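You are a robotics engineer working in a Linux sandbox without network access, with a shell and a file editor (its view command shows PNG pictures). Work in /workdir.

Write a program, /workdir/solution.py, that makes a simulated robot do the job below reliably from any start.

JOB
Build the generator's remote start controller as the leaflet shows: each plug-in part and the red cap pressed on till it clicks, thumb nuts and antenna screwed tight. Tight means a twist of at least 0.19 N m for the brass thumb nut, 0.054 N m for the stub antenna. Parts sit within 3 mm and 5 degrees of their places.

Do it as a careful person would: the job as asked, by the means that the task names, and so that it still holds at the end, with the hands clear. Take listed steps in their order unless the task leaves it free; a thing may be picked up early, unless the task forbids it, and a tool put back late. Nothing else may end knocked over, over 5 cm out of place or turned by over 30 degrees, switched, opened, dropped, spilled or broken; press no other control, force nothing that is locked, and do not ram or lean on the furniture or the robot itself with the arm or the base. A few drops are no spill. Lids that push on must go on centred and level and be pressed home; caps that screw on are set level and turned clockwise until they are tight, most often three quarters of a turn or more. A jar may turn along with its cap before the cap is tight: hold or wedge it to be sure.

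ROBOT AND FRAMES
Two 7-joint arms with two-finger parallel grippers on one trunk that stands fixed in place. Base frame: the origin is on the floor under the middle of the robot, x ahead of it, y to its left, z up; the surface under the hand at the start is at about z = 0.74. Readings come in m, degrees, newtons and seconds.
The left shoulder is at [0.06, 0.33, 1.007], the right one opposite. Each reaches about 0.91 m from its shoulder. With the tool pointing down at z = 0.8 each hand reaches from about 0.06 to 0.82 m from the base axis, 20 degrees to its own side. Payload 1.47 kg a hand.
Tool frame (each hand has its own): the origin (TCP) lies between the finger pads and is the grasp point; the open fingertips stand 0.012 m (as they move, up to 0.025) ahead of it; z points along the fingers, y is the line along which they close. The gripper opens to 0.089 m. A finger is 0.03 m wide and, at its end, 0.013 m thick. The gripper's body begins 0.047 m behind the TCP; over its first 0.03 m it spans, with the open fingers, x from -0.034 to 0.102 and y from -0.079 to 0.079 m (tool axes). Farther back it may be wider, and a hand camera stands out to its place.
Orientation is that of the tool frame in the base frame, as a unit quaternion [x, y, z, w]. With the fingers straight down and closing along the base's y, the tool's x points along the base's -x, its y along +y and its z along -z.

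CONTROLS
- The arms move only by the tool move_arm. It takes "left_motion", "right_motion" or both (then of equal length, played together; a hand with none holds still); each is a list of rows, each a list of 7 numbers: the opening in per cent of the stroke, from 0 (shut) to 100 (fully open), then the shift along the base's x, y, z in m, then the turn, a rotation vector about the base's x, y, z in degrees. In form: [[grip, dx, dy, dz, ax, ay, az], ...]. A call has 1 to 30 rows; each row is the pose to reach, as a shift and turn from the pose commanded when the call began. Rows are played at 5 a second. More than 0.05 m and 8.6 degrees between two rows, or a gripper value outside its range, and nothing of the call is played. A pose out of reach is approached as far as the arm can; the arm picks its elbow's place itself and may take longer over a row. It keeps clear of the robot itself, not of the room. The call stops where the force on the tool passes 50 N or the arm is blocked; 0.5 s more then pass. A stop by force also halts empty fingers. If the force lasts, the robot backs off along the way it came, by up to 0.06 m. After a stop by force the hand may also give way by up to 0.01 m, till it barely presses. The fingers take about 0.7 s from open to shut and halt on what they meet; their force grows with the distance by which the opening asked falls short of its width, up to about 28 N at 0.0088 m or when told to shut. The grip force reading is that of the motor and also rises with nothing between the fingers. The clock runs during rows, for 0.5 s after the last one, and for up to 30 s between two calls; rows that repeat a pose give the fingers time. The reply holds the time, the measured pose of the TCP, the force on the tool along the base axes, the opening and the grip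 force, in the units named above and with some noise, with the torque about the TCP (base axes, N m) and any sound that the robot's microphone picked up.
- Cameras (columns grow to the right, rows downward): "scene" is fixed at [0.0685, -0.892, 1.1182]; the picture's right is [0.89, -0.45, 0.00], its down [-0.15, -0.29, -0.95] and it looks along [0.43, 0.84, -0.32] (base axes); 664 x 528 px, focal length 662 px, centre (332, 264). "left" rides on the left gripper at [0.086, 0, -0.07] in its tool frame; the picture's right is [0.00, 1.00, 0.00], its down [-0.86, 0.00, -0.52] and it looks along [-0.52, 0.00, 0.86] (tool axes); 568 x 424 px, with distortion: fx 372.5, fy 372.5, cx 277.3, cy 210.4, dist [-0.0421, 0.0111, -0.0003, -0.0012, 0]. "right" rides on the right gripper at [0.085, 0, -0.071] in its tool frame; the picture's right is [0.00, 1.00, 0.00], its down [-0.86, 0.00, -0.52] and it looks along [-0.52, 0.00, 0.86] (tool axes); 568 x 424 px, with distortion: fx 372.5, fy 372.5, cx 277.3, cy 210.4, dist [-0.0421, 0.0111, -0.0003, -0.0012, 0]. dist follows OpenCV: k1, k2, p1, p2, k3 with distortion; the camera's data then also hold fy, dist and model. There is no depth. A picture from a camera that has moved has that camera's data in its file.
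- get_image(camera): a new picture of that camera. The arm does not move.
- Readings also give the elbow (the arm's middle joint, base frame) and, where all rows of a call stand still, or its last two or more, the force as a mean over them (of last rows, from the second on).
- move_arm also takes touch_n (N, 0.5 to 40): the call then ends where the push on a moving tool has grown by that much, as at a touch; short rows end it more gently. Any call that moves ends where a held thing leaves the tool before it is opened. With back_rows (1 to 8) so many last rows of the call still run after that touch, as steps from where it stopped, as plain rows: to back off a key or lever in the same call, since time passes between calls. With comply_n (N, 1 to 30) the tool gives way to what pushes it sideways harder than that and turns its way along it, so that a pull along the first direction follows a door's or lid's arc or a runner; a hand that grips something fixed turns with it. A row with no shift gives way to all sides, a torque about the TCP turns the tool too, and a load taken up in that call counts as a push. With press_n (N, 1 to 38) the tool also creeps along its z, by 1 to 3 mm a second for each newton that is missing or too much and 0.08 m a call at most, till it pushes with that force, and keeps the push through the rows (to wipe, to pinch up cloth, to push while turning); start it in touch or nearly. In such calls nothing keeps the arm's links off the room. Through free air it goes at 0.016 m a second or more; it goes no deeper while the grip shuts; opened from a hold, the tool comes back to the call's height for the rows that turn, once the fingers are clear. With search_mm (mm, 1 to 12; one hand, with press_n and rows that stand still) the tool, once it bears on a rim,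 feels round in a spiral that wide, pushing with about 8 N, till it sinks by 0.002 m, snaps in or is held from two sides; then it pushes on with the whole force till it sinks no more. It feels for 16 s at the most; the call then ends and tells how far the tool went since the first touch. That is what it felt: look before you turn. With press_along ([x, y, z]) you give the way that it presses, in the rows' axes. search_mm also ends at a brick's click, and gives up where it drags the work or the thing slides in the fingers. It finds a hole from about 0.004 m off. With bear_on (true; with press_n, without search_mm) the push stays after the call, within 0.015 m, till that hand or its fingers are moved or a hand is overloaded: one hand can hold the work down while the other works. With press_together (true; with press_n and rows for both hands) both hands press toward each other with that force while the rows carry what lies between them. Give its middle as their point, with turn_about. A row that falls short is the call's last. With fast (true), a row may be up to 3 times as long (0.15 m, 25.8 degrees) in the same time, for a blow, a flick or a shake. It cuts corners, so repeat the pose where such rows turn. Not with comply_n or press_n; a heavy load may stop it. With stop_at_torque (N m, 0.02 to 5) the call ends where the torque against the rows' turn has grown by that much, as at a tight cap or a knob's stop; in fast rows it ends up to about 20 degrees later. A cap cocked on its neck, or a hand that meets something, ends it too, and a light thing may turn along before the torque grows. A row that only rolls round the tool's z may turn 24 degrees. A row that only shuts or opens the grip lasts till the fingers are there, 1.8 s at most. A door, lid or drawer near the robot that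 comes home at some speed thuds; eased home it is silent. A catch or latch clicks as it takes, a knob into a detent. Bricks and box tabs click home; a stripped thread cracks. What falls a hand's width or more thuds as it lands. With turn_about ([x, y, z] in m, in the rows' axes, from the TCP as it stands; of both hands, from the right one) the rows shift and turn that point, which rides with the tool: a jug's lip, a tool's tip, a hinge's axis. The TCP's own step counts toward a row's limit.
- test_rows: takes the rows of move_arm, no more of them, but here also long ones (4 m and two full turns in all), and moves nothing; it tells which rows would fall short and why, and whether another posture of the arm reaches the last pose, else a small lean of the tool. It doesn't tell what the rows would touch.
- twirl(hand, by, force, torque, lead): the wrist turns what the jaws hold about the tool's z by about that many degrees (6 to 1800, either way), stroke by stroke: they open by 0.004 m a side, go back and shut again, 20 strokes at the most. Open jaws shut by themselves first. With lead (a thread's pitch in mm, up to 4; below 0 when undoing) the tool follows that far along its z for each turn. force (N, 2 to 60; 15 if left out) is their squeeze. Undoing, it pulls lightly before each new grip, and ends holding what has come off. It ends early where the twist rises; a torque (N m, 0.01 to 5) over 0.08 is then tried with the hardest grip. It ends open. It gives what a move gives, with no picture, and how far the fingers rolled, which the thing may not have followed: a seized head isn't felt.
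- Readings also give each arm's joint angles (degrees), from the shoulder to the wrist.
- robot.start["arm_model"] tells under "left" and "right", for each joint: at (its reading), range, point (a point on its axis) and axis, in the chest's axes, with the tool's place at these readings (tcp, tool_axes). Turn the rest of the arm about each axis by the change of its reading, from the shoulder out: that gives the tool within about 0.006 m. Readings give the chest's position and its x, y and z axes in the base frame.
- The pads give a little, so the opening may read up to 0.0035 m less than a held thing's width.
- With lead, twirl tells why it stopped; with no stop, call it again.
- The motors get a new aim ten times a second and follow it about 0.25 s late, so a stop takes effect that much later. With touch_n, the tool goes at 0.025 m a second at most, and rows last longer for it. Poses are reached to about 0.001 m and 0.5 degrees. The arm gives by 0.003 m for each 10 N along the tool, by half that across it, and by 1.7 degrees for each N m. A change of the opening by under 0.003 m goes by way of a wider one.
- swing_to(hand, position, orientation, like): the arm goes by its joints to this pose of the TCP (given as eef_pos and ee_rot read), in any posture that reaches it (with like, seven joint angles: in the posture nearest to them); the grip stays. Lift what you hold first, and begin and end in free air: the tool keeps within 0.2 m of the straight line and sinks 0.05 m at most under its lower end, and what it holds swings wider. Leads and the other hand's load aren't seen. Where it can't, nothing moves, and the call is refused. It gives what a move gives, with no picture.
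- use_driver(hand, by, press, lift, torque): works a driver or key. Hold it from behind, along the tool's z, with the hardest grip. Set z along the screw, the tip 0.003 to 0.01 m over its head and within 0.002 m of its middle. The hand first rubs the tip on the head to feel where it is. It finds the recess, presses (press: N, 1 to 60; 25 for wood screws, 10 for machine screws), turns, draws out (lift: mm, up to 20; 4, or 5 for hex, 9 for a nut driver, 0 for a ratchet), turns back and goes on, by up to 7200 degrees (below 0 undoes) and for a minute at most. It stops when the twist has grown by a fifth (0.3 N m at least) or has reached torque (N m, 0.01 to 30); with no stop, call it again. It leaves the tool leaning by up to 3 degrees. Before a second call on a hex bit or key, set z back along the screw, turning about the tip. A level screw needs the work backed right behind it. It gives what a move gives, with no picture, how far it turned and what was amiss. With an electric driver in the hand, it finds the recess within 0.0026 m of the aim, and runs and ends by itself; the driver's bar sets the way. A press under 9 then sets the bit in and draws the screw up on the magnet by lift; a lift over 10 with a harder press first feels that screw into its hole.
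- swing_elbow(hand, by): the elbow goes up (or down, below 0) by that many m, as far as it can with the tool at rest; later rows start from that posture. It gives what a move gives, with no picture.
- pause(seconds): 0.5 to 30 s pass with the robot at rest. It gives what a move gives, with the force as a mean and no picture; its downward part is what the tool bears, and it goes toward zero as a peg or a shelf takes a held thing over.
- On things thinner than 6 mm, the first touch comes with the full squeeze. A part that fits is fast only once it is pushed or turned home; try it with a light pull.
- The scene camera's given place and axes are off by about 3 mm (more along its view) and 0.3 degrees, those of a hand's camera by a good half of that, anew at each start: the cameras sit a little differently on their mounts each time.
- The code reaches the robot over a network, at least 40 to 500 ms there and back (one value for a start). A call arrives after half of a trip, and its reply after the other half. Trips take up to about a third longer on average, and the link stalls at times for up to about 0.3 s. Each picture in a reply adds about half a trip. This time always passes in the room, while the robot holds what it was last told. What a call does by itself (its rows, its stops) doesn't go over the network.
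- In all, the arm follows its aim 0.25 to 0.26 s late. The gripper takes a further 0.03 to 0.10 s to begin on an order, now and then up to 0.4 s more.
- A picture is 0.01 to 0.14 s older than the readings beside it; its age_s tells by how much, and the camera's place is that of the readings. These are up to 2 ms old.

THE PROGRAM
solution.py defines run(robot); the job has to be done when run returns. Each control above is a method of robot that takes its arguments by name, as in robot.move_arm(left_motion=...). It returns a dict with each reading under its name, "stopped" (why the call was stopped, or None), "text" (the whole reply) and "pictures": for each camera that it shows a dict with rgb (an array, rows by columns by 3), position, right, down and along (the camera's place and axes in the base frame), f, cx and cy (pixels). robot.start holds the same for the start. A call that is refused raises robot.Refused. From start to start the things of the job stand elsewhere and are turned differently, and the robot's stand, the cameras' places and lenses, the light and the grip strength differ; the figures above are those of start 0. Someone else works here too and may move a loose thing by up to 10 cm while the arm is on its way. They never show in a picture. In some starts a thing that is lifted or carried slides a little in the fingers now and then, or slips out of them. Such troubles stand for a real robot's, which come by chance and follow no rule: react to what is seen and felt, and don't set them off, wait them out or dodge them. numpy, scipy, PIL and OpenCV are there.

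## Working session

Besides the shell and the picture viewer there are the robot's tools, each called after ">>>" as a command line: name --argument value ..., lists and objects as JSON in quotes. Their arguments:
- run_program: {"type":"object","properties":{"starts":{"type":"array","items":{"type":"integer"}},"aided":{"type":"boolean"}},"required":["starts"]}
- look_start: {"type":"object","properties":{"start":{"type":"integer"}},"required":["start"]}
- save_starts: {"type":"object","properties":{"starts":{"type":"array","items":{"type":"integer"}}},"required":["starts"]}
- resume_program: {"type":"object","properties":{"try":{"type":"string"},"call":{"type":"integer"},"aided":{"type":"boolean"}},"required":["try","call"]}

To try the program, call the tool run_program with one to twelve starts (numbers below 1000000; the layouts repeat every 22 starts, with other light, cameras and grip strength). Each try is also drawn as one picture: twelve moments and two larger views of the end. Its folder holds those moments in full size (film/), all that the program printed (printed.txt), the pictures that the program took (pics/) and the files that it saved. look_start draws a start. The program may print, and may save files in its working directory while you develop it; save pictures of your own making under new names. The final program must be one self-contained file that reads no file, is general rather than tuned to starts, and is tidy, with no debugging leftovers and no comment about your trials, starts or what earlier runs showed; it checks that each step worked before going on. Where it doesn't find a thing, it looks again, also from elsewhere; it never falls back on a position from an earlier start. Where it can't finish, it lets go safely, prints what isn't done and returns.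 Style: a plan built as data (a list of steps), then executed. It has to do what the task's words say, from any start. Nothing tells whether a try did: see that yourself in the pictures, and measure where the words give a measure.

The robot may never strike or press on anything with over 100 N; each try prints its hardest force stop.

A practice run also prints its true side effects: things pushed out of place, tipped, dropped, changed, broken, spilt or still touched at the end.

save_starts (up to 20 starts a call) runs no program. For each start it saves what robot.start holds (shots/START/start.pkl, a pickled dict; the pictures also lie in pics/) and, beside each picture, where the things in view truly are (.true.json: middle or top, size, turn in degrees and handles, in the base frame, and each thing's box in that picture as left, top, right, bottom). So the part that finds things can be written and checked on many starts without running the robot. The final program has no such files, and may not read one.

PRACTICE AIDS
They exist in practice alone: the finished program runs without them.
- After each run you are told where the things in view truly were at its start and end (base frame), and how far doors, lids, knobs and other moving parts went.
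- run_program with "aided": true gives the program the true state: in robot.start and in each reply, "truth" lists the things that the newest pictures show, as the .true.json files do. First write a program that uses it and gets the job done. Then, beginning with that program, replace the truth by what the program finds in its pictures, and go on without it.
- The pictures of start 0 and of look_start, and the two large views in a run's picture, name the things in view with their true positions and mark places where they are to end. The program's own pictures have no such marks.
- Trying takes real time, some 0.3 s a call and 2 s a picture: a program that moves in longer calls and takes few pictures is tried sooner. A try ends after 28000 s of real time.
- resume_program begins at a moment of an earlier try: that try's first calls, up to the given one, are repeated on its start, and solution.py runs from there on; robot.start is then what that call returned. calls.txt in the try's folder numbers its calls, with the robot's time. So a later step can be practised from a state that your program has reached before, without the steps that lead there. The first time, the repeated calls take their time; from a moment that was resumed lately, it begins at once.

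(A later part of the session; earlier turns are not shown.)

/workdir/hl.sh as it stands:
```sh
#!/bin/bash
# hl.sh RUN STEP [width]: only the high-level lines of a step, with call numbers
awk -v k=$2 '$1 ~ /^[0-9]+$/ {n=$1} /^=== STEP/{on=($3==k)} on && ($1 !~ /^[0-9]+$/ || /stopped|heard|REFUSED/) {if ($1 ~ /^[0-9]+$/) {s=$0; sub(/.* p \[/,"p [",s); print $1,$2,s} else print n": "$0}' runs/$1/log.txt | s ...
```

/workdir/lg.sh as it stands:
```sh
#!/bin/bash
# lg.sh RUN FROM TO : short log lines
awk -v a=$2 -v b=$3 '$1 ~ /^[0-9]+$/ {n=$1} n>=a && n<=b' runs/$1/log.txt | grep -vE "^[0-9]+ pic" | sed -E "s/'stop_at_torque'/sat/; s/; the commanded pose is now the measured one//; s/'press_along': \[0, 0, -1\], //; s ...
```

```bash
cd /workdir; sed -n 300,450p runs/030_start177/log.txt | grep -v pic | sed -E "s/; the commanded pose is now the measured one//; s/'//g; s/, / /g" | cut -c1-210 | head -90; cat src/h_arm.py
```

```text
234 move_ l 669.0 {n: 1 to: [42 0.0 0.0 0.0 0.0 0.0 0.0]} p [554.7 545.3 832.9] F [-0.4 0.1 0.1] T [0.02 0.02 -0.02] g 37.0 0.1
235 swing l 672.4  p [566.9 524.0 808.6] F [0.9 -0.5 -0.3] T [0.02 -0.01 0.01] g 37.0 0.1
THERE True 519 2.6 0.61 TRUTH d [0.2 0.7 0.6] tilt 0/0 yaw -2/163
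237 move_ l 674.8 {n: 2 to: [42 -0.8 -0.9 -24.7 0.1 0.1 -0.1]} p [565.2 523.1 784.0] F [0.3 0.3 -0.4] T [0.02 0.01 0.0] g 37.0 0.1
238 move_ l 675.7 {n: 1 to: [42 1.4 1.2 -0.4 0.1 -0.1 -0.2]} p [567.1 524.2 783.2] F [0.5 0.3 -0.2] T [0.01 0.01 0.0] g 37.0 0.2
239 move_ l 677.2 {touch_n: 5 n: 4 to: [42 -0.5 0.1 -16.0 0.1 -0.0 0.3]} p [566.3 524.2 767.1] F [0.1 0.5 1.0] T [0.0 0.01 -0.01] g 37.0 0.0
240 move_ l 678.4 {n: 1 to: [0 0.0 0.0 0.0 0.0 0.0 0.0]} p [566.4 524.0 767.0] F [0.1 -0.1 -0.6] T [0.01 0.0 -0.02] g 25.2 27.7
241 move_ l 680.3 {touch_n: 15 n: 1 to: [0 0.0 0.0 30.0 0.0 0.0 0.0]} p [566.4 524.3 797.8] F [0.7 -0.3 -0.5] T [0.0 0.0 -0.01] g 25.2 28.1
242 move_ l 683.8 {n: 13 to: [0 -36.0 -282.4 12.4 -0.1 0.1 -43.9]} p [531.3 241.8 809.6] F [-0.1 -0.4 -0.4] T [0.03 -0.02 0.01] g 25.2 28.1
243 move_ l 687.1 {n: 13 to: [0 -36.9 -282.2 28.2 -0.1 0.3 -43.9]} p [494.1 -39.9 838.7] F [0.3 0.0 -0.8] T [0.0 -0.01 0.03] g 25.2 27.8
244 move_ l 688.2 {n: 2 to: [0 0.3 -0.5 -12.9 -0.3 -0.0 -0.2]} p [494.2 -40.3 825.1] F [1.0 -0.7 -0.7] T [-0.01 0.0 0.03] g 25.2 28.2
HOLD [-1.2 0.3 0.3 0.2 -1.0 -0.4] 510 3.2 0.33 TRUTH d [0.8 1.8 -0.4] tilt 1/0 yaw -104/75
246 move_ l 690.4 {n: 1 to: [0 -0.2 -1.5 -8.1 -1.0 0.5 -0.5]} p [494.1 -42.3 817.9] F [0.3 0.4 -0.4] T [-0.02 -0.01 0.01] g 25.2 28.1
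247 move_ l 691.3 {n: 1 to: [0 0.4 1.0 -0.6 0.4 0.3 0.2]} p [494.6 -41.0 816.1] F [0.9 -0.2 -0.5] T [0.01 0.02 0.0] g 25.2 28.1
248 move_ l 692.2 {n: 1 to: [0 -0.1 -0.3 1.2 -0.0 -0.5 -0.2]} p [494.2 -41.4 817.4] F [-0.3 0.5 -1.4] T [0.03 0.01 0.02] g 25.2 27.9
249 move_ l 694.2 {touch_n: 3.5 n: 8 to: [0 0.3 0.1 -23.1 -0.2 0.1 0.3]} p [494.3 -41.1 803.1] F [0.0 1.0 0.8] T [-0.01 0.04 0.01] g 25.2 27.7 stopped in row 7 (left hand): TOUCH; 
HEIGHT 5.8 off [-0.2  0.2]
HEIGHT 5.8 off [-0.2  0.2]
RELEASE brass thumb nut [495.26 -35.89 776.02 -0.13 -0.03 -104.76]
250 move_ l 695.3 {n: 1 to: [34 0.0 0.0 0.0 0.0 0.0 0.0]} p [494.8 -41.5 803.1] F [0.2 0.0 -0.1] T [-0.03 0.0 0.03] g 29.9 0.0
251 move_ l 696.5 {n: 3 to: [34 0.0 0.0 45.0 0.0 0.0 0.0]} p [495.3 -40.7 848.6] F [-0.2 -0.2 -0.1] T [-0.02 0.02 0.01] g 29.9 0.1
ROLL -67 46
252 move_ l 697.5 {n: 1 to: [34 0.0 0.0 0.0 0.0 0.0 0.0]} p [493.9 -41.3 848.6] F [-0.5 -0.1 0.1] T [0.01 -0.01 -0.01] g 29.9 0.0
253 swing l 699.1  p [495.5 -36.2 845.3] F [-0.4 -0.5 0.6] T [0.03 -0.02 0.04] g 29.9 0.0
254 move_ l 700.2 {n: 2 to: [34 -0.0 0.1 -24.8 -0.1 0.1 -0.4]} p [495.4 -36.3 820.6] F [0.1 0.7 0.5] T [-0.02 0.0 -0.01] g 29.9 0.0
255 move_ l 701.9 {touch_n: 5 n: 5 to: [34 0.1 0.2 -20.5 -0.1 0.1 0.2]} p [495.8 -35.9 809.4] F [-1.0 0.2 0.9] T [0.02 -0.03 0.04] g 29.9 0.1 stopped in row 5 (left hand): TOUCH; 
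256 move_ l 702.8 {n: 1 to: [34 0.0 0.0 0.0 0.0 0.0 0.0]} p [495.8 -35.9 809.4] F [0.5 0.0 0.1] T [0.0 -0.02 0.04] g 29.9 0.0
257 move_ l 704.0 {n: 3 to: [34 0.0 0.0 45.0 0.0 0.0 0.0]} p [495.4 -35.7 853.9] F [0.2 0.1 0.0] T [-0.01 0.0 0.01] g 29.9 0.1
RECOVER the fingers met something on their way down to the brass thumb nut
258 move_ l 705.3 {n: 3 to: [34 0.0 0.0 45.0 0.0 0.0 0.0]} p [495.4 -36.2 898.9] F [-0.8 0.0 -0.9] T [0.0 -0.04 0.01] g 29.9 0.0
259 swing l 708.8  p [474.7 -32.7 870.4] F [-0.1 0.1 0.5] T [-0.03 -0.01 0.02] g 29.9 0.0
260 move_ l 709.7 {n: 1 to: [34 0.0 0.0 0.0 0.0 0.0 0.0]} p [474.6 -32.9 870.7] F [0.0 0.1 0.8] T [0.02 0.01 0.0] g 29.9 0.0
262 swing l 715.3  p [508.6 -19.5 870.4] F [0.5 0.3 0.7] T [0.02 0.02 0.0] g 29.9 0.1
263 move_ l 716.2 {n: 1 to: [34 0.0 0.0 0.0 0.0 0.0 0.0]} p [508.6 -19.7 870.3] F [0.5 -0.5 -1.0] T [-0.01 -0.01 -0.01] g 29.9 0.1
RISE [0.0 0.0 7.5] 2 1020 2.2 0.53 TRUTH d [0.5 0.9 0.9] tilt 0/0 yaw -105/74
ROLL -67 46
265 move_ l 719.1 {n: 1 to: [34 0.0 0.0 0.0 0.0 0.0 0.0]} p [508.6 -19.6 870.3] F [0.0 0.5 -0.5] T [-0.01 -0.01 0.01] g 29.9 0.0
266 swing l 722.2  p [495.5 -36.3 844.9] F [0.3 0.4 0.0] T [-0.01 -0.01 0.01] g 29.9 0.0
267 move_ l 723.2 {n: 2 to: [34 -0.0 0.2 -24.4 -0.1 0.1 -0.0]} p [494.5 -36.6 820.7] F [-0.5 -0.6 -0.5] T [0.01 0.0 -0.01] g 29.9 0.0
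268 move_ l 724.1 {n: 1 to: [34 1.0 0.5 -0.2 -0.1 0.1 -0.2]} p [496.0 -36.0 820.6] F [0.1 -0.2 -0.5] T [0.0 0.0 0.01] g 29.9 0.2
269 move_ l 725.0 {n: 1 to: [34 -0.5 -0.1 -0.1 0.3 -0.2 0.4]} p [496.1 -35.8 820.5] F [-0.2 -0.1 0.2] T [0.02 -0.05 -0.02] g 29.9 0.0
270 move_ l 726.8 {touch_n: 5 n: 5 to: [34 -0.6 -0.3 -20.4 -0.1 0.1 -0.2]} p [495.7 -36.7 808.1] F [-0.6 -2.0 -0.7] T [-0.04 -0.01 0.01] g 29.9 0.0 stopped in row 5 (left hand): TOUCH; 
271 move_ l 727.7 {n: 1 to: [34 0.0 0.0 0.0 0.0 0.0 0.0]} p [495.5 -36.3 808.2] F [1.4 -3.0 -0.9] T [-0.06 -0.01 -0.04] g 29.9 0.0
272 move_ l 729.0 {n: 3 to: [34 0.0 0.0 45.0 0.0 0.0 0.0]} p [496.0 -36.0 854.2] F [-1.0 -0.3 -0.2] T [-0.01 0.03 -0.02] g 29.9 0.0
RECOVER the fingers met something on their way down to the brass thumb nut
273 move_ l 730.2 {n: 3 to: [34 0.0 0.0 45.0 0.0 0.0 0.0]} p [495.7 -36.5 898.2] F [-0.3 0.7 -0.3] T [0.0 0.01 -0.01] g 29.9 0.0
274 swing l 733.6  p [474.8 -33.3 870.8] F [-0.2 0.0 0.2] T [0.0 -0.03 -0.04] g 29.9 0.1
275 move_ l 734.5 {n: 1 to: [34 0.0 0.0 0.0 0.0 0.0 0.0]} p [474.8 -33.3 870.7] F [0.8 0.7 0.3] T [0.02 0.01 -0.02] g 29.9 0.0
277 swing l 740.3  p [508.7 -19.5 871.0] F [-0.5 0.3 -0.4] T [0.01 -0.01 -0.04] g 29.9 0.1
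278 move_ l 741.2 {n: 1 to: [34 0.0 0.0 0.0 0.0 0.0 0.0]} p [508.6 -19.7 870.5] F [0.3 -0.3 -0.6] T [-0.01 0.01 -0.02] g 29.9 0.1
RISE [0.0 0.0 7.5] 2 1020 2.3 0.49 TRUTH d [0.5 0.9 0.9] tilt 0/0 yaw -105/74
ROLL -67 46
280 move_ l 744.3 {n: 1 to: [34 0.0 0.0 0.0 0.0 0.0 0.0]} p [508.6 -19.7 870.5] F [0.3 0.5 -0.1] T [0.0 -0.03 0.01] g 29.9 0.1
281 swing l 747.4  p [495.3 -35.9 845.6] F [0.1 0.7 0.1] T [0.02 -0.01 -0.03] g 29.9 0.0
282 move_ l 748.5 {n: 2 to: [34 0.2 -0.2 -25.1 -0.3 0.0 0.1]} p [496.2 -36.3 820.2] F [0.4 -0.1 -0.3] T [-0.01 -0.02 -0.02] g 29.9 0.1
283 move_ l 749.4 {n: 1 to: [34 -0.7 0.2 0.3 0.2 -0.3 -0.2]} p [495.8 -36.0 820.1] F [-0.4 -0.2 -0.6] T [0.0 0.03 0.0] g 29.9 0.2
284 move_ l 751.1 {touch_n: 5 n: 5 to: [34 -0.3 -0.1 -20.0 -0.2 0.1 -0.2]} p [495.4 -36.5 808.9] F [0.6 0.2 0.5] T [0.04 -0.03 0.01] g 29.9 0.2 stopped in row 5 (left hand): TOUCH; 
285 move_ l 752.0 {n: 1 to: [34 0.0 0.0 0.0 0.0 0.0 0.0]} p [494.9 -35.4 809.3] F [0.6 1.0 0.9] T [0.05 -0.04 0.0] g 30.4 0.6
286 move_ l 753.3 {n: 3 to: [34 0.0 0.0 45.0 0.0 0.0 0.0]} p [495.4 -35.9 853.0] F [0.3 0.2 0.7] T [0.0 -0.01 -0.01] g 30.1 0.1
RECOVER the fingers met something on their way down to the brass thumb nut
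287 move_ l 754.6 {n: 3 to: [34 0.0 0.0 45.0 0.0 0.0 0.0]} p [494.5 -36.3 897.7] F [-0.5 0.1 0.5] T [0.0 0.02 0.02] g 30.1 0.1
288 swing l 758.0  p [474.7 -32.8 871.4] F [-0.7 -0.2 -0.2] T [0.03 -0.01 -0.01] g 30.1 0.1
289 move_ l 758.9 {n: 1 to: [34 0.0 0.0 0.0 0.0 0.0 0.0]} p [474.7 -32.7 871.2] F [0.6 0.0 1.1] T [-0.04 -0.01 0.03] g 30.1 0.2
291 swing l 764.5  p [508.8 -20.3 870.6] F [0.5 0.2 0.2] T [0.01 -0.01 -0.02] g 30.1 0.2
292 move_ l 765.4 {n: 1 to: [34 0.0 0.0 0.0 0.0 0.0 0.0]} p [508.7 -20.2 870.6] F [0.3 0.3 -0.3] T [0.02 0.01 0.04] g 30.1 0.0
RISE [0.0 0.0 7.5] 2 1020 2.2 0.51 TRUTH d [0.5 0.9 0.9] tilt 0/0 yaw -105/74
ROLL -67 46
294 move_ l 768.6 {n: 1 to: [34 0.0 0.0 0.0 0.0 0.0 0.0]} p [508.7 -20.2 870.6] F [0.0 0.4 0.7] T [-0.01 -0.02 -0.01] g 30.1 0.0
295 swing l 771.8  p [495.9 -35.8 845.0] F [-0.1 0.3 -0.2] T [0.02 0.02 0.0] g 30.1 0.1
296 move_ l 772.8 {n: 2 to: [34 -0.4 -0.3 -24.5 0.1 -0.1 -0.0]} p [495.0 -36.7 820.5] F [0.3 0.3 0.1] T [-0.05 0.01 -0.03] g 30.1 0.1
297 move_ l 773.7 {n: 1 to: [34 0.5 0.6 -0.0 0.0 0.0 -0.0]} p [495.4 -35.7 820.5] F [0.2 -0.5 -0.5] T [0.0 -0.04 0.04] g 30.1 0.0
298 move_ l 775.4 {touch_n: 5 n: 5 to: [34 0.1 -0.4 -20.4 0.0 0.0 -0.0]} p [496.2 -36.1 809.2] F [-0.8 -0.3 0.7] T [0.0 -0.01 -0.03] g 30.1 0.1 stopped in row 5 (left hand): TOUCH; 
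299 move_ l 776.3 {n: 1 to: [34 0.0 0.0 0.0 0.0 0.0 0.0]} p [496.2 -36.1 809.3] F [0.3 -0.6 0.5] T [-0.01 -0.02 0.01] g 30.1 0.2
300 move_ l 777.5 {n: 3 to: [34 0.0 0.0 45.0 0.0 0.0 0.0]} p [496.7 -35.8 854.4] F [0.3 0.4 0.9] T [0.01 -0.01 0.0] g 30.1 0.0
RECOVER the fingers met something on their way down to the brass thumb nut
301 move_ l 778.8 {n: 3 to: [34 0.0 0.0 45.0 0.0 0.0 0.0]} p [495.8 -36.7 899.4] F [0.0 -0.4 -1.3] T [0.02 0.01 0.04] g 30.1 0.1
302 swing l 782.3  p [474.7 -33.5 870.7] F [0.6 -0.6 0.1] T [0.03 0.0 -0.02] g 30.1 0.0
303 move_ l 783.1 {n: 1 to: [34 0.0 0.0 0.0 0.0 0.0 0.0]} p [474.9 -33.0 870.6] F [0.7 -0.1 0.0] T [0.01 -0.01 0.0] g 30.1 0.0
305 swing l 788.9  p [508.7 -20.0 871.1] F [0.8 -0.2 0.3] T [0.02 -0.01 -0.03] g 30.1 0.1
306 move_ l 789.8 {n: 1 to: [34 0.0 0.0 0.0 0.0 0.0 0.0]} p [508.6 -20.0 871.1] F [-0.2 -0.2 -0.6] T [-0.02 0.0 0.01] g 30.1 0.0
RISE [0.0 0.0 7.5] 2 1020 2.3 0.52 TRUTH d [0.5 0.9 0.9] tilt 0/0 yaw -105/74
ROLL -67 46
308 move_ l 792.8 {n: 1 to: [34 0.0 0.0 0.0 0.0 0.0 0.0]} p [508.7 -19.9 871.1] F [-0.1 0.3 -0.8] T [0.03 -0.01 -0.03] g 30.1 0.1
309 swing l 795.9  p [496.1 -36.4 845.0] F [0.7 -0.4 0.5] T [0.02 -0.04 0.03] g 30.1 0.1
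310 move_ l 797.0 {n: 2 to: [34 -0.6 0.3 -24.5 -0.2 -0.0 -0.0]} p [494.9 -35.2 820.5] F [0.0 0.2 -0.4] T [-0.01 0.03 -0.03] g 30.1 0.0
311 move_ l 797.9 {n: 1 to: [34 0.6 -0.9 -0.0 0.3 0.1 0.2]} p [495.5 -36.7 820.5] F [0.7 0.1 -0.2] T [-0.01 -0.03 -0.02] g 30.1 0.1
312 move_ l 799.6 {touch_n: 5 n: 5 to: [34 -0.0 0.6 -20.4 -0.2 0.1 -0.3]} p [495.7 -36.7 808.0] F [0.8 -1.8 0.2] T [-0.04 0.01 0.0] g 30.1 0.0 stopped in row 5 (left hand): TOUCH; 
313 move_ l 800.5 {n: 1 to: [34 0.0 0.0 0.0 0.0 0.0 0.0]} p [495.8 -36.7 808.0] F [-0.2 -1.7 -0.8] T [-0.08 0.01 -0.03] g 30.1 0.1
314 move_ l 801.8 {n: 3 to: [34 0.0 0.0 45.0 0.0 0.0 0.0]} p [495.9 -36.6 853.0] F [-0.5 -0.8 -0.5] T [-0.01 0.03 -0.01] g 30.1 0.1
RECOVER the fingers met something on their way down to the brass thumb nut

# ---------------------------------------------------------------- an arm

STROKE = 88.9 * MM


class Trouble(Exception):
    """Something did not go as planned."""


class Refusal(Trouble):
    """The robot would not carry out a call."""


class Arm:
    """One arm with its gripper and camera."""
    SPLAY = 0.085 * MM  # how far the tool gives way outward for each newton with which it pushes down

    def __init__(self, robot, name):
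        start = robot.start
        self.robot, self.name, self.side = robot, name, 1 if name == 'left' else -1
        self.kinematics = Kinematics(start['arm_model'][name], pose(np.array(start['chest axes']).T, start['chest position']))
        self.camera = Camera()
        self.read(start)
        self.first_view = self.view(start)
        self.mount = inv(self.tool) @ self.first_view.stated
        self.opening = self.gap
        self.load = self.hold = self.source = self.grasp = None
        self.clicked, self.tried = False, []

    def read(self, reply):
        def value(key):
            return np.array(reply[f'{self.name}_{key}'], float)
        self.tool = pose(Rotation.from_quat(value('ee_rot')).as_matrix(), value('eef_pos'))
        self.joints, self.gap = value('joint angles'), float(value('finger_gap'))
        self.force, self.torque = value('contact_force'), value('torque')
        self.stopped, self.text = reply['stopped'], reply['text']

    def call(self, control, **arguments):
        try:
            reply = getattr(self.robot, control)(**arguments)
        except self.robot.Refused as refusal:
            raise Refusal(f'{control} was refused: {refusal}') from None
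        self.clicked |= bool(re.search('heard:.*(snap|click)', reply['text']))
        if control != 'get_image':
            self.read(reply)
        return reply

    def play(self, steps, openings=None, **options):
        """Plays steps (shifts and turns from where the tool stands) as the rows of one call."""
        steps = np.asarray(steps, float)
        grips = np.clip(100 * np.broadcast_to(self.opening if openings is None else openings, len(steps)) / STROKE, 0, 100)
        rows = np.c_[grips, steps[:, :3], np.degrees(steps[:, 3:])].tolist()
        self.call('move_arm', **{f'{self.name}_motion': rows}, **{key: value for key, value in options.items() if value})

    def move(self, target, speed=0.2, rest=0, **options):
        """Moves the tool straight to a pose, and stays there for `rest` rows."""
        while True:
            step = step_between(self.tool, target)
            count = max(1, math.ceil(np.linalg.norm(step[:3]) / (0.2 * speed)), math.ceil(math.degrees(np.linalg.norm(step[3:])) / 8))
            shares = np.minimum(np.arange(1, count + rest + 1) / count, 1)
            self.play(shares[:30, None] * step, **options)
            if len(shares) <= 30 or self.stopped:
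                return

    def follow(self, poses):
        """Takes the tool through some poses, one row for each."""
        for part in np.array_split(poses, math.ceil(len(poses) / 22)):
            self.play([step_between(self.tool, T) for T in part])
            if self.stopped:
                return

    def settle(self, target, speed=0.1, **options):
        """Moves to a pose, and corrects what the arm misses it by."""
        for _ in range(3):
            self.move(target, speed, **options)
            if self.stopped or np.linalg.norm(self.force) > 6 or distance(self.tool, target) < 0.7 * MM and angle_between(self.tool, target) < 0.4:
                return

    def feel_to(self, target):
        """Moves slowly to a pose; tells whether it got there before it met something."""
        self.move(target, speed=0.025, touch_n=5)
        return not self.stopped or distance(self.tool, target) < 2.5 * MM

    def press(self, force, yaws=(0,) * 5, **options):
        """Pushes the tool straight down with a force while it turns by some angles, then lets the arm relax where it has got to."""
        steps = spins(yaws)
        if not options:
            inward = unit((self.kinematics.shoulder - self.tool[:3, 3])[:2])
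            steps[:, :2] = np.outer(1 - 0.6 ** np.arange(1, len(steps) + 1), self.SPLAY * force * inward)
        self.play(steps, press_n=force, press_along=[0, 0, -1], **options)
        with contextlib.suppress(Refusal):
            self.swing(self.tool, self.joints)

    def twirl(self, degrees, torque, **options):
        """Turns what is between the fingers clockwise; tells by how many degrees, and whether the twist rose to the torque."""
        self.call('twirl', hand=self.name, by=int(degrees), torque=torque, **options)
        rolled = re.search(r'rolled: *(-?[\d.]+)', self.text)
        return float(rolled[1]) if rolled else 0.0, 'rose to the torque' in self.text

    def move_by(self, offset, **options):
        self.move(shift(*offset) @ self.tool, **options)

    def set_opening(self, opening):
        self.opening = opening
        self.play(np.zeros((1, 6)))

    def swing(self, target, joints):
        self.call('swing_to', hand=self.name, position=target[:3, 3].tolist(),
                  orientation=Rotation.from_matrix(target[:3, :3]).as_quat().tolist(), like=joints.tolist())

    def view(self, reply):
        gripper = fingers_shape(round(self.gap / MM)).solids + knuckles(self.gap / MM)
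        return View(reply['pictures'][self.name], self.camera, Hull([(solid, self.tool) for solid in gripper]))

    def picture(self):
        reply = self.call('get_image', camera=self.name)
        self.tool = View(reply['pictures'][self.name], self.camera).stated @ inv(self.mount)
        return self.view(reply)

    def looking(self, point, reach, elevation, azimuth):
        """The tool's pose at which the camera looks at a point from `reach` away."""
        along = heading(azimuth) * math.cos(math.radians(elevation)) - Z * math.sin(math.radians(elevation))
        right = heading(azimuth + 90)
        return pose(np.array([right, np.cross(along, right), along]).T, point - reach * along) @ inv(self.mount)

    def spine(self, joints):
        """Points around the forearm and the wrist in each posture."""
        _, points, _ = self.kinematics.forward(joints)
        shares = np.linspace(0, 1, 9)[:, None]
        spine = np.concatenate([points[:, None, a] * (1 - shares) + points[:, None, b] * shares for a, b in ((3, 4), (4, 6))], 1)
        return (spine[:, :, None] + 0.05 * np.array([X, -X, Y, -Y, -Z])).reshape(len(joints), -1, 3)

    def outline(self):
        """Points around the gripper and its load, in the tool's frame."""
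        points = gripper_outline(round(self.gap / MM))
        return np.vstack([points, apply(self.hold, self.load.shape.outside[::3])]) if self.load else points

    def room(self, terrain, joints):
        """The clearance of the arm, the gripper and its load in each posture."""
        return terrain.room(np.concatenate([self.spine(joints), apply(self.kinematics.forward(joints)[0], self.outline())], 1))

    def ease(self, terrain, tools):
        """How well the arm reaches each pose and the space above it (0 at best; minus infinity: not at all)."""
        joints, reached = self.kinematics.inverse(tools)
        above, lifted = self.kinematics.inverse(shift(z=0.06) @ tools, joints, rounds=10)
        low, high = self.kinematics.limits.T
        margin = np.min([np.minimum(q - low, high - q)[:, 1:].min(1) for q in (joints, above)], 0)
        elbow, spine = np.minimum(joints[:, 3], above[:, 3]), self.spine(joints)
        points = np.concatenate([spine, tools[:, None, :3, 3]], 1)
        across = (-self.side * points[..., 1] - np.clip(points[..., 0] - 0.15, 0, 0.3)).max(1)
        clear = reached & lifted & (terrain.room(spine) > 8 * MM) & (across < 0) & (elbow > 45)
        return np.where(clear, np.minimum(margin - 25, 0) / 25 + np.minimum(elbow - 70, 0) / 20, -np.inf)
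```

```bash
cd /workdir; ./hl.sh 030_start184 1 | head -70; ./hl.sh 030_start184 2 | head -70
```

```text
218: === STEP 1 nut cpu 232 wall 1271
224: INSPECT nut at [384.0 -26.0 750.0] tilt 21.1 moved 1.2 support 0.56 cpu 5 
224: TAKE nut left tilt 21 0 firm 1.4 slack 0.006 width 0.025 goal [495.67 38.03 777.2] 0
228: THERE True 527 1.6 0.6 
238: HOLD [-1.5 0.2 1.3 -0.4 -3.5 0.4] 503 2.1 0.46 
240: HOLD [-0.7 0.1 0.8 -0.3 -1.6 -0.2] 503 2.2 0.49 
243 move_ p [495.5 39.1 817.3] F [0.4 0.1 1.1] g 25.2 22.3 STOP5: TOUCH; 
243: HEIGHT 12.0 off [-0.3  0.9]
244 move_ p [495.0 42.1 808.2] F [-0.7 1.0 0.6] g 25.0 21.8 went: [-0.0009 0.0034 -0.0091] STOP2: it sank and bears again or is held from two sides
245: HEIGHT 3.0 off [-0.4  3.8]
245: RELEASE nut [495.31 41.8 773.17 0.3 -0.64 -90.0]
247: ROLL 92 20
255: TWIST False
306: TWIST False
311: TWIST False
316: TWIST False
321: TWIST False
326: TWIST False
331: TWIST False
336: TWIST False
341: TWIST False
346: TWIST False
351: TWIST False
355: RECOVER the nut did not get tight on its seat
362: RISE [0 0 17.5] 2 1010 -2.2 0.06 
362: RECOVER the nut is not on its seat
369: INSPECT nut at [496.0 38.0 795.0] tilt 0 moved 0 support -0.03 cpu 5 
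369: RECOVER the nut is not where it was
382: SEARCH [nut]
431: INSPECT nut at [472.0 -444.0 767.0] tilt 0 moved 1.8 support 0.57 cpu 5 
431: TAKE nut right tilt 0 0 firm 1.53 slack 0.006 width 0.025 goal [495.67 38.03 777.2] 0
434: THERE True 522 2.1 0.38 
445: HOLD [-1.9 0 0 -0.3 -0.8 0.3] 477 2.1 0.35 
447 move_ p [493.0 47.2 809.5] F [-2.0 -1.8 -1.2] g 25.4 21.7 STOP4: TOUCH; 
447: HEIGHT 12.8 off [-0.1 -1.2]
448 move_ p [492.4 47.3 800.1] F [-1.3 -1.6 -1.1] g 24.5 21.8 went: [-0.0004 0.0002 -0.0026] STOP2: it sank and bears again or is held from two sides
449: HEIGHT 3.4 off [-0.5 -1.1]
449: RELEASE nut [495.17 36.92 773.64 -0.01 0.52 105.95]
451: ROLL 95 23
459: TWIST False
493 move_ p [495.3 38.0 799.8] F [0.4 0.6 -0.2] g 29.3 0.1 STOP14: the torque grew by the amount asked
496: TWIST False
498 move_ p [495.2 38.4 800.3] F [0.4 -0.4 0.3] g 25.5 12.8 STOP3: the torque grew by the amount asked
501: TWIST False
503 move_ p [495.1 37.6 799.3] F [-1.3 -0.7 0.7] g 24.9 12.5 STOP13: the torque grew by the amount asked
506: TWIST False
508 move_ p [494.9 38.4 800.0] F [0.3 0.3 0.6] g 25.3 13.4 STOP12: the torque grew by the amount asked
511: TWIST False
513 move_ p [494.9 38.0 800.9] F [-0.4 0.6 -0.7] g 25.4 13.0 STOP3: the torque grew by the amount asked
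516: TWIST False
518 move_ p [494.9 37.7 800.2] F [-0.1 1.8 0.4] g 24.6 12.1 STOP3: the torque grew by the amount asked
521 twirl p [494.8 37.9 800.6] F [-0.4 -0.8 -0.3] g 38.1 0.1 fingers rolled: 1.0 strokes: 2 stopped: the twist at the wrist rose to the torque asked for
527: TWIST True
529: SAVED s1 call 529
529: === STEP 2 nut cpu 287 wall 1943
536: INSPECT nut at [574.0 409.0 747.0] tilt 0 moved 0.4 support 0.52 cpu 4 
536: TAKE nut left tilt 0 0 firm 1.53 slack 0.006 width 0.025 goal [495.5 -135.97 777.2] 0
539: THERE True 519 2.3 0.36 
548: HOLD [-1.8 0.4 -0.2 0 -0.8 -0.3] 503 2.9 0.32 
550: HOLD [-0.2 0 0 0.2 -0.1 0.3] 503 2.8 0.37 
554 move_ p [492.6 -146.1 803.5] F [-0.5 -0.1 -0.2] g 25.4 22.2 STOP6: TOUCH; 
554: HEIGHT 6.0 off [-0.6  0.2]
554: HEIGHT 6.0 off [-0.6  0.2]
554: RELEASE nut [494.93 -135.78 776.17 -0.06 -0.01 75.13]
556: ROLL -73 23
564: TWIST False
602 move_ p [495.3 -134.2 799.6] F [-0.8 -0.1 0.2] g 29.5 0.1 STOP14: the torque grew by the amount asked
605: TWIST False
607 move_ p [494.7 -135.3 800.1] F [-1.2 0 0.5] g 25.1 11.3 STOP12: the torque grew by the amount asked
610 twirl p [494.9 -136.0 799.9] F [0.1 -0.1 0.9] g 37.9 0.1 fingers rolled: 1.0 strokes: 2 stopped: the twist at the wrist rose to the torque asked for
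616: TWIST True
618: SAVED s2 call 618
```

```bash
cd /workdir; ls runs/030_start184/o_* | tr '\n' ' ' | sed 's#runs/030_start184/##g'; cat om.py; ./lg.sh 030_start184 243 262
```

```text
o_1015_insp0.jpg o_1015_insp1.jpg o_1026_hold.jpg o_1036_insp0.jpg o_1036_insp1.jpg o_1039_there.jpg o_1052_insp0.jpg o_1052_insp1.jpg o_1065_hold.jpg o_1077_insp0.jpg o_1077_insp1.jpg o_1085_insp0.jpg o_1085_insp1.jpg o_1097_hold.jpg o_1108_insp0.jpg o_1108_insp1.jpg o_1121_hold.jpg o_1233_insp0.jpg o_1238_there.jpg o_127_insp0.jpg o_127_insp1.jpg o_1301_insp0.jpg o_1301_insp1.jpg o_1313_hold.jpg o_131_there.jpg o_1324_insp0.jpg o_1324_insp1.jpg o_1327_there.jpg o_1340_insp0.jpg o_1340_insp1.jpg o_1352_hold.jpg o_1363_insp0.jpg o_1363_insp1.jpg o_1376_hold.jpg o_1461_insp0.jpg o_1461_insp1.jpg o_146_insp0.jpg o_146_insp1.jpg o_1474_hold.jpg o_1488_insp0.jpg o_1488_insp1.jpg o_1503_hold.jpg o_157_hold.jpg o_166_insp0.jpg o_166_insp1.jpg o_179_hold.jpg o_190_insp0.jpg o_190_insp1.jpg o_203_hold.jpg o_218_insp0.jpg o_218_insp1.jpg o_224_insp0.jpg o_224_insp1.jpg o_238_hold.jpg o_240_hold.jpg o_362_rise.jpg o_369_insp0.jpg o_369_insp1.jpg o_431_insp0.jpg o_431_insp1.jpg o_445_hold.jpg o_536_insp0.jpg o_536_insp1.jpg o_548_hold.jpg o_550_hold.jpg o_631_insp0.jpg o_631_insp1.jpg o_644_hold.jpg o_654_insp0.jpg o_654_insp1.jpg o_668_hold.jpg o_682_insp0.jpg o_682_insp1.jpg o_694_hold.jpg o_711_insp0.jpg o_711_insp1.jpg o_724_hold.jpg o_734_insp0.jpg o_734_insp1.jpg o_750_hold.jpg o_752_hold.jpg o_769_insp0.jpg o_769_insp1.jpg o_782_hold.jpg o_796_insp0.jpg o_796_insp1.jpg o_806_hold.jpg o_818_insp0.jpg o_818_insp1.jpg o_831_hold.jpg o_844_insp0.jpg o_844_insp1.jpg o_857_hold.jpg o_870_insp0.jpg o_870_insp1.jpg o_884_hold.jpg o_899_insp0.jpg o_899_insp1.jpg o_911_hold.jpg o_928_insp0.jpg o_928_insp1.jpg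 o_940_hold.jpg o_958_insp0.jpg o_958_insp1.jpg o_972_hold.jpg o_987_insp0.jpg o_987_insp1.jpg o_998_hold.jpg import sys,glob,cv2,numpy as np
ims=[]
for p in sys.argv[1:]:
    run,pat=p.split(':')
    for f in sorted(glob.glob(f'runs/*{run}/o_{pat}*.jpg'),key=lambda f:int(f.split('o_')[-1].split('_')[0]))[:8]:
        im=cv2.imread(f); s=300/max(im.shape[:2]); im=cv2.resize(im,None,fx=s,fy=s,interpolation=cv2.INTER_AREA)
        o=np.zeros((300,300,3),np.uint8); o[:im.shape[0],:im.shape[1]]=im; cv2.putText(o,run[-3:]+' '+f.split('o_')[-1][:-4],(3,14),0,0.5,(0,255,255)); ims.append(o)
ims=ims[:16]
while len(ims)%4: ims.append(0*ims[0])
cv2.imwrite('v/a.jpg',np.vstack([np.hstack(ims[i:i+4]) for i in range(0,len(ims),4)]),[1,88])
243 mv l 620.8 {touch_n: 3.5 n: 8 to: [0 0.1 -0.1 -22.4 -0.1 0.1 0.3]} p [495.5 39.1 817.3] F [0.4 0.1 1.1] T [0.01 -0.01 -0.02] g 25.2 22.3 STOP5: TOUCH; 
HEIGHT 12.0 off [-0.3  0.9]
244 mv l 628.5 {press_n: 8 search_mm: 4 n: 2 to: [0 0 0 0 0 0 0.0]} p [495.0 42.1 808.2] F [-0.7 1.0 0.6] T [0.01 0.02 -0.02] g 25.0 21.8 went: [-0.0009 0.0034 -0.0091] STOP2: sank
245 swing l 629.5  p [495.0 42.1 808.3] F [0.7 0.6 0.9] T [0.02 -0.01 -0.04] g 25.0 22.3
HEIGHT 3.0 off [-0.4  3.8]
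RELEASE brass thumb nut [495.31 41.8 773.17 0.3 -0.64 -90.0]
246 mv l 630.7 {n: 1 to: [34 0 0 0 0 0 0.0]} p [495.0 42.1 808.2] F [-0.3 -1.0 -0.3] T [-0.01 -0.01 0.02] g 29.8 0.1
247 mv l 632.1 {n: 3 to: [34 0 0 45.0 0 0 0.0]} p [494.7 41.7 853.4] F [0.4 0.3 0.7] T [0.04 -0.01 0.02] g 29.8 0.1
ROLL 92 20
248 mv l 633.2 {n: 1 to: [34 0 0 0 0 0 0.0]} p [494.9 41.6 853.7] F [0 0.3 -0.4] T [0.02 -0.01 -0.05] g 29.8 0.1
249 swing l 635.1  p [495.7 37.8 845.6] F [-0.6 0.3 0.9] T [-0.01 -0.02 -0.02] g 29.8 0.1
250 mv l 636.3 {n: 2 to: [34 0 0.2 -25.1 -0.2 0 0.1]} p [495.8 38.1 820.6] F [-0.7 -0.9 1.5] T [0 0.01 -0.02] g 29.8 0.1
251 mv l 638.1 {touch_n: 5 n: 5 to: [34 -0.1 -0.1 -20.5 -0.1 -0.1 0.1]} p [495.2 37.8 798.9] F [-0.4 0 -0.8] T [0.01 -0.05 -0.02] g 29.8 0.0
252 mv l 639.3 {n: 1 to: [22 0 0 0 0 0 0.0]} p [495.3 38.0 799.1] F [-0.7 -0.1 -0.5] T [0.01 -0.02 0.0] g 24.2 11.3
253 mv l 640.5 {n: 1 to: [33 0 0 0 0 0 0.0]} p [495.3 38.0 799.1] F [-0.1 0.2 -0.2] T [-0.01 0 0.0] g 30 0.0
254 mv l 641.5 {n: 1 to: [33 0.4 0 1.0 0.5 0.2 0.1]} p [495.9 39.0 800.2] F [0.2 0 -0.8] T [-0.01 0 -0.02] g 30 0.1
255 twirl l 646.9 {by: 20 torque: 0.2 force: 24} p [495.5 38.3 800.7] F [0.2 -0.4 0.8] T [-0.05 0.01 0.03] g 37.5 0.1 fingers rolled: 20 strokes: 1
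TWIST False
256 mv l 648.3 {n: 3 to: [33 -0.1 -0.2 -0.6 -0.2 -0.1 19.8]} p [496.0 38.3 799.8] F [0.9 -0.7 0.1] T [-0.02 -0.03 -0.01] g 29.5 0.1
257 mv l 659.8 {sat: 0.1 n: 30 to: [33 0 0 0 0 0 0.0]} p [496.2 38.0 799.7] F [0.7 0.4 0.0] T [0.01 0.05 0.02] g 29.5 0.0
258 mv l 660.8 {n: 1 to: [33 -0.8 0.1 0.4 0 -0.2 -0.3]} p [494.3 38.3 800.5] F [-0.6 0.9 0.1] T [0.01 -0.01 0.01] g 29.5 0.1
259 mv l 672.1 {sat: 0.1 n: 30 to: [33 0 0 0 0 0 0.0]} p [495.6 38.4 800.9] F [-1.0 0 0.2] T [0.01 0.03 -0.03] g 29.5 0.1
260 mv l 673.1 {n: 1 to: [33 -0.2 -0.3 -0.8 0 0.2 0.2]} p [494.3 38.2 799.1] F [-0.6 0 0.8] T [-0.04 -0.03 0.01] g 29.5 0.1
261 mv l 684.3 {sat: 0.1 n: 30 to: [33 0 0 0 0 0 0.0]} p [494.4 38.0 799.3] F [0.4 0.2 -0.1] T [0 -0.03 0.02] g 29.5 0.2
262 mv l 685.3 {n: 1 to: [33 1.0 0.1 0.8 0.2 0.1 -0.1]} p [495.6 38.4 800.1] F [-0.3 1.2 -0.1] T [0.01 -0.02 0.01] g 29.5 0.1
```

```bash
cd /workdir; ./hl.sh 030_start184 16 | head -50; ./hl.sh 030_start184 17 | head -60
```

```text
1077: === STEP 16 nut cpu 443 wall 3239
1085: INSPECT nut at [748.0 351.0 750.0] tilt 23.9 moved 4.3 support 0.54 cpu 5 
1085: TAKE nut left tilt 9 30 firm 1.54 slack 0.006 width 0.025 goal [460 440 740.0] 0
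1088: THERE True 496 3.5 0.46 
1096: GLIDE True True 1 [-57.0 26.0 36.0 117.0 3.0 65.0 -143.0] [-87.0 54.0 72.0 115.0 -30 73.0 -117.0]
1097: HOLD [-1.9 0.3 1.5 0.2 -1.8 0.0] 516 2.6 0.57 
1098 move_ p [459.4 442.1 772.4] F [0.3 0 1.2] g 24.5 22.1 STOP16: TOUCH; 
1098: RELEASE nut [457.8 440.21 738.41 0.2 0.03 60.14]
1108: INSPECT nut at [459.0 441.0 747.0] tilt 0 moved 2.1 support 0.52 cpu 4 
1108: TAKE nut left tilt 0 0 firm 1.68 slack 0.006 width 0.025 goal [495.73 99.03 768.5] 0
1111: THERE True 516 0.8 0.39 
1121: HOLD [-1.8 0.3 0.2 0.4 -0.6 -0.0] 508 2.6 0.27 
1124 move_ p [495.0 97.2 796.8] F [-1.1 -1.2 0.4] g 25.1 22.1 STOP7: TOUCH; 
1124: HEIGHT 6.3 off [-1.2 -1. ]
1124: HEIGHT 6.3 off [-1.2 -1. ]
1124: RELEASE nut [494.55 98.07 767.82 -0.1 0.01 -90.15]
1126: ROLL -66 46
1137: TWIST False
1163 move_ p [495.2 98.9 792.4] F [-0.2 -1.2 0.7] g 25.2 11.7 STOP4: the torque grew by the amount asked
1166 twirl p [494.5 98.8 791.8] F [-0.4 -0.1 0.0] g 37.9 0 fingers rolled: 9.0 strokes: 2 stopped: the twist at the wrist rose to the torque asked for
1169 twirl p [494.8 98.5 791.8] F [-0.4 -0.3 0.9] g 38.0 0 fingers rolled: 9.0 strokes: 2 stopped: the twist at the wrist rose to the torque asked for
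1172 twirl p [494.6 99.9 791.1] F [-0.5 -0.6 -0.1] g 38.8 0 fingers rolled: 15.0 strokes: 2 stopped: the twist at the wrist rose to the torque asked for
1178: TWIST True
1180: SAVED s16 call 1180
1180: === STEP 17 nut cpu 466 wall 3474
1180: SEARCH [nut]
1233: INSPECT nut at [397.0 -37.0 762.0] tilt 53.5 moved 17.6 support 0.57 cpu 3 
1233: TAKE nut left tilt 16 20 firm 1.48 slack 0.006 width 0.025 goal [456.4 433.76 752.3] 90
1238: THERE False 515 -2.0 0.07 
1238: RECOVER the nut is not where it was
1252: SEARCH [nut]
1301: INSPECT nut at [666.0 106.0 752.0] tilt 90 moved 0.5 support 0.25 cpu 5 
1301: TAKE nut left tilt 0 0 firm 1.68 slack 0.006 width 0.025 goal [456.4 433.76 752.3] 90
1303: THERE True 431 1.4 0.24 
1312: GLIDE True True 1 [-53.0 8.0 37.0 139.0 -8.0 35.0 -130.0] [-97.0 45.0 83.0 135.0 -58.0 56.0 -95.0]
1313: HOLD [-0.6 0.3 -0.5 -0.2 -3.3 0.3] 448 -0.3 0.31 
1314 move_ p [460.7 444.0 771.6] F [-0.3 -0.6 -0.6] g 25.1 22.2 STOP16: TOUCH; 
1314: RELEASE nut [455.4 435.29 753.25 -90.13 -52.1 -91.43]
1324: INSPECT nut at [462.0 440 752.0] tilt 90 moved 3.6 support 0.32 cpu 5 
1324: TAKE nut left tilt 30 60 firm 1.25 slack 0.006 width 0.025 goal [460 440 740.0] 0
1327: THERE False 525 -0.6 0.31 
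1327: RECOVER the nut is not where it was
1340: INSPECT nut at [462.0 440 752.0] tilt 90 moved 14.8 support 0.3 cpu 4 
1340: TAKE nut left tilt 30 60 firm 1.24 slack 0.006 width 0.025 goal [460 440 740.0] 0
1342: THERE True 525 -0.7 0.3 
1351: GLIDE True True 1 [-75.0 37.0 36.0 118.0 32.0 68.0 -141.0] [-103.0 64.0 66.0 120 -5.0 61.0 -113.0]
1352: HOLD [-2.1 0.3 1.5 -0.4 -1.6 0.4] 518 1.1 0.54 
1353 move_ p [455.3 456.6 768.4] F [0.3 -0.2 0.8] g 24.3 21.5 STOP16: TOUCH; 
1353: RELEASE nut [458.14 438.39 739.48 0.85 -0.3 99.75]
1363: INSPECT nut at [459.0 439.0 747.0] tilt 0 moved 1.3 support 0.52 cpu 5 
1363: TAKE nut left tilt 0 0 firm 1.68 slack 0.006 width 0.025 goal [495.43 -196.97 768.5] 0
1366: THERE True 520 0.9 0.46 
1376: HOLD [-1.6 0.4 0 0.7 -0.8 0.2] 508 2.6 0.55 
1380 move_ p [494.8 -196.6 798.6] F [-0.1 0 -1.0] g 25.2 21.9 STOP7: TOUCH; 
1380: HEIGHT 6.4 off [-0.1 -0.8]
1380: HEIGHT 6.4 off [-0.1 -0.8]
1380: RELEASE nut [495.3 -197.81 767.89 -0.16 0.06 75.3]
1382: ROLL -66 46
1394: TWIST False
1418 move_ p [495.0 -197.1 791.2] F [0.8 0.4 -0.1] g 24.5 10 STOP24: the torque grew by the amount asked
1421 twirl p [495.2 -198.0 791.8] F [0.5 -0.6 0.3] g 38.9 0 fingers rolled: 10 strokes: 2 stopped: the twist at the wrist rose to the torque asked for
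1424 twirl p [495.1 -197.2 791.3] F [0.2 0.5 -0.8] g 38.5 0 fingers rolled: 18.0 strokes: 2 stopped: the twist at the wrist rose to the torque asked for
1427: TWIST False
1429 move_ p [495.3 -197.6 791.0] F [0.1 0.4 -0.1] g 25.4 10.3 STOP3: the torque grew by the amount asked
1432 twirl p [495.0 -197.8 791.5] F [-0.7 0 -0.7] g 38.0 0.1 fingers rolled: 18.0 strokes: 2 stopped: the twist at the wrist rose to the torque asked for
1435 twirl p [495.1 -197.2 791.4] F [0.4 -0.4 0.5] g 38.0 0.1 fingers rolled: 18.0 strokes: 2 stopped: the twist at the wrist rose to the torque asked for
1438 twirl p [495.1 -197.3 791.2] F [-0.3 0.1 -0.1] g 37.9 0.3 fingers rolled: 18.0 strokes: 2 stopped: the twist at the wrist rose to the torque asked for
1444: TWIST True
1446: SAVED s17 call 1446
```

```bash
cd /workdir; python3 om.py '030_start184:240_' '030_start184:362_' '030_start184:369_' '030_start184:1233_' '030_start184:1238_' '030_start184:1301_' '030_start184:1324_' '030_start184:1327_'; ./lg.sh 030_start184 340 372 | cut -c1-190
```

```text
340 mv l 1080.1 {n: 1 to: [33 -0.1 0.6 0.3 -0.1 -0.2 0.1]} p [494.4 38.9 799.7] F [-0.7 0.2 0.3] T [-0.03 0.04 0.0] g 29.3 0.0
341 twirl l 1085.5 {by: 20 torque: 0.2 force: 24} p [495.7 39.1 799.8] F [0.2 -0.2 -0.7] T [0.01 -0.02 -0.02] g 12.8 0 fingers rolled: 20 strokes: 1
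TWIST False
342 mv l 1086.9 {n: 3 to: [33 -0.3 -1.0 0.3 -0.1 0.1 20.1]} p [496.0 38.1 800.1] F [0.4 0.6 -0.7] T [-0.03 0.02 -0.01] g 29.2 0.0
343 mv l 1098.1 {sat: 0.1 n: 30 to: [33 0 0 0 0 0 0.0]} p [495.2 37.3 800.0] F [0.2 0.9 -0.7] T [0 0.01 0.03] g 29.7 0.0
344 mv l 1099.1 {n: 1 to: [33 0 0 0 0 0 0.0]} p [495.1 37.2 800.0] F [-0.3 -0.2 -0.3] T [0.01 -0.03 0.02] g 29.7 0.0
345 mv l 1100.1 {n: 1 to: [33 0.3 0.9 0.1 0 0 -0.1]} p [496.1 39.4 800.1] F [0 0.5 0.8] T [-0.01 0.03 0.0] g 29.7 0.0
346 twirl l 1105.2 {by: 20 torque: 0.2 force: 24} p [494.8 39.3 800.4] F [-1.1 -0.2 -0.1] T [-0.01 -0.03 0.01] g 12.3 0.1 fingers rolled: 20 strokes: 1
TWIST False
347 mv l 1106.7 {n: 3 to: [33 -0.3 -0.9 -0.3 0.4 -0.1 19.9]} p [494.9 37.8 799.5] F [-0.5 -1.0 -0.2] T [0 -0.02 0.03] g 29.2 0.1
348 mv l 1117.9 {sat: 0.1 n: 30 to: [33 0 0 0 0 0 0.0]} p [494.7 38.4 800.8] F [-0.3 -1.1 0.6] T [0.02 0.01 -0.01] g 29.6 0.1
349 mv l 1118.9 {n: 1 to: [33 0 0 0 0 0 0.0]} p [494.5 38.1 800.9] F [-0.1 -0.2 0.2] T [0.03 -0.02 -0.01] g 29.6 0.0
350 mv l 1119.9 {n: 1 to: [33 0 0.3 -0.8 -0.2 0 0.2]} p [495.0 39.0 799.6] F [0.1 0 -0.3] T [-0.02 0.01 0.0] g 29.6 0.0
351 twirl l 1125.0 {by: 20 torque: 0.2 force: 24} p [495.2 37.8 799.5] F [0 -0.5 -0.2] T [0 -0.03 0.0] g 12.3 0.1 fingers rolled: 20 strokes: 1
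TWIST False
352 mv l 1126.4 {n: 3 to: [33 0.1 0.3 0.6 -0.2 -0.1 19.7]} p [494.8 37.9 800.7] F [0.2 1.0 0.1] T [-0.03 0.01 0.01] g 29.2 0.1
353 mv l 1137.6 {sat: 0.1 n: 30 to: [33 0 0 0 0 0 0.0]} p [494.7 38.4 800.7] F [-0.5 0.2 1.3] T [0.03 0.01 0.01] g 29.2 0.2
354 mv l 1138.6 {n: 1 to: [34 0 0 0 0 0 0.0]} p [494.6 38.2 800.7] F [0.6 -0.1 -0.1] T [0.01 0.03 -0.01] g 29.2 0.1
355 mv l 1140 {n: 3 to: [34 0 0 45.0 0 0 0.0]} p [495.5 38.3 845.6] F [-0.5 -1.0 -0.4] T [-0.01 0.02 -0.03] g 29.2 0.0
RECOVER the brass thumb nut did not get tight on its seat
356 mv l 1141.4 {n: 3 to: [34 0 0 45.0 0 0 0.0]} p [496.1 38.1 890.1] F [-0.3 0.6 0.2] T [0.02 0.04 0.02] g 29.2 0.1
357 swing l 1147.8  p [474.8 39.1 870.8] F [0.7 -1.3 -0.3] T [-0.01 0.04 -0.02] g 29.2 0.1
358 mv l 1148.8 {n: 1 to: [34 0 0 0 0 0 0.0]} p [474.8 39.2 870.8] F [-0.2 -0.2 0.1] T [0 0 0.0] g 29.2 0.1
360 swing l 1155.4  p [496.2 59.5 870.8] F [-0.7 0.4 0.2] T [0 -0.01 -0.02] g 29.2 0.1
361 mv l 1156.4 {n: 1 to: [34 0 0 0 0 0 0.0]} p [496.2 59.5 870.6] F [-0.7 0.5 -0.3] T [0.01 0.02 0.01] g 29.2 0.0
RISE [0 0 17.5] 2 1010 -2.2 0.06 
RECOVER the brass thumb nut is not on its seat
363 mv l 1160.1 {n: 3 to: [34 0 0 45.0 0 0 0.0]} p [496.2 59.8 914.5] F [0 0.7 -0.2] T [-0.01 0.02 -0.02] g 29.2 0.1
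364 swing l 1162.0  p [486.2 56.9 880.6] F [0.1 0.5 1.0] T [-0.01 0.01 0.0] g 29.2 0.1
365 mv l 1163.0 {n: 1 to: [34 0 0 0 0 0 0.0]} p [486.2 56.7 880.8] F [0.6 -0.1 -1.3] T [0.02 -0.02 0.01] g 29.2 0.1
367 swing l 1169.6  p [477.0 28.0 881.0] F [0.6 0.2 -0.2] T [0.01 0.01 -0.03] g 29.2 0.1
368 mv l 1170.6 {n: 1 to: [34 0 0 0 0 0 0.0]} p [477.1 28.3 881.1] F [-0.7 0.8 -0.6] T [0.01 0 0.0] g 29.2 0.0
INSPECT brass thumb nut at [496.0 38.0 795.0] tilt 0 moved 0 support -0.03 cpu 5 
RECOVER the brass thumb nut is not where it was
370 mv l 1177.3 {n: 3 to: [34 0 0 45.0 0 0 0.0]} p [476.7 27.8 926.6] F [0.2 -0.1 0.5] T [0.01 0.05 0.01] g 29.2 0.1
371 swing l 1179.3  p [452.0 37.6 944.9] F [0.1 -0.1 0.6] T [0 0 -0.01] g 29.2 0.0
372 mv l 1180.4 {n: 1 to: [34 0 0 0 0 0 0.0]} p [452.2 37.6 944.8] F [0.2 0.2 -0.1] T [0 -0.04 0.0] g 29.2 0.0
```

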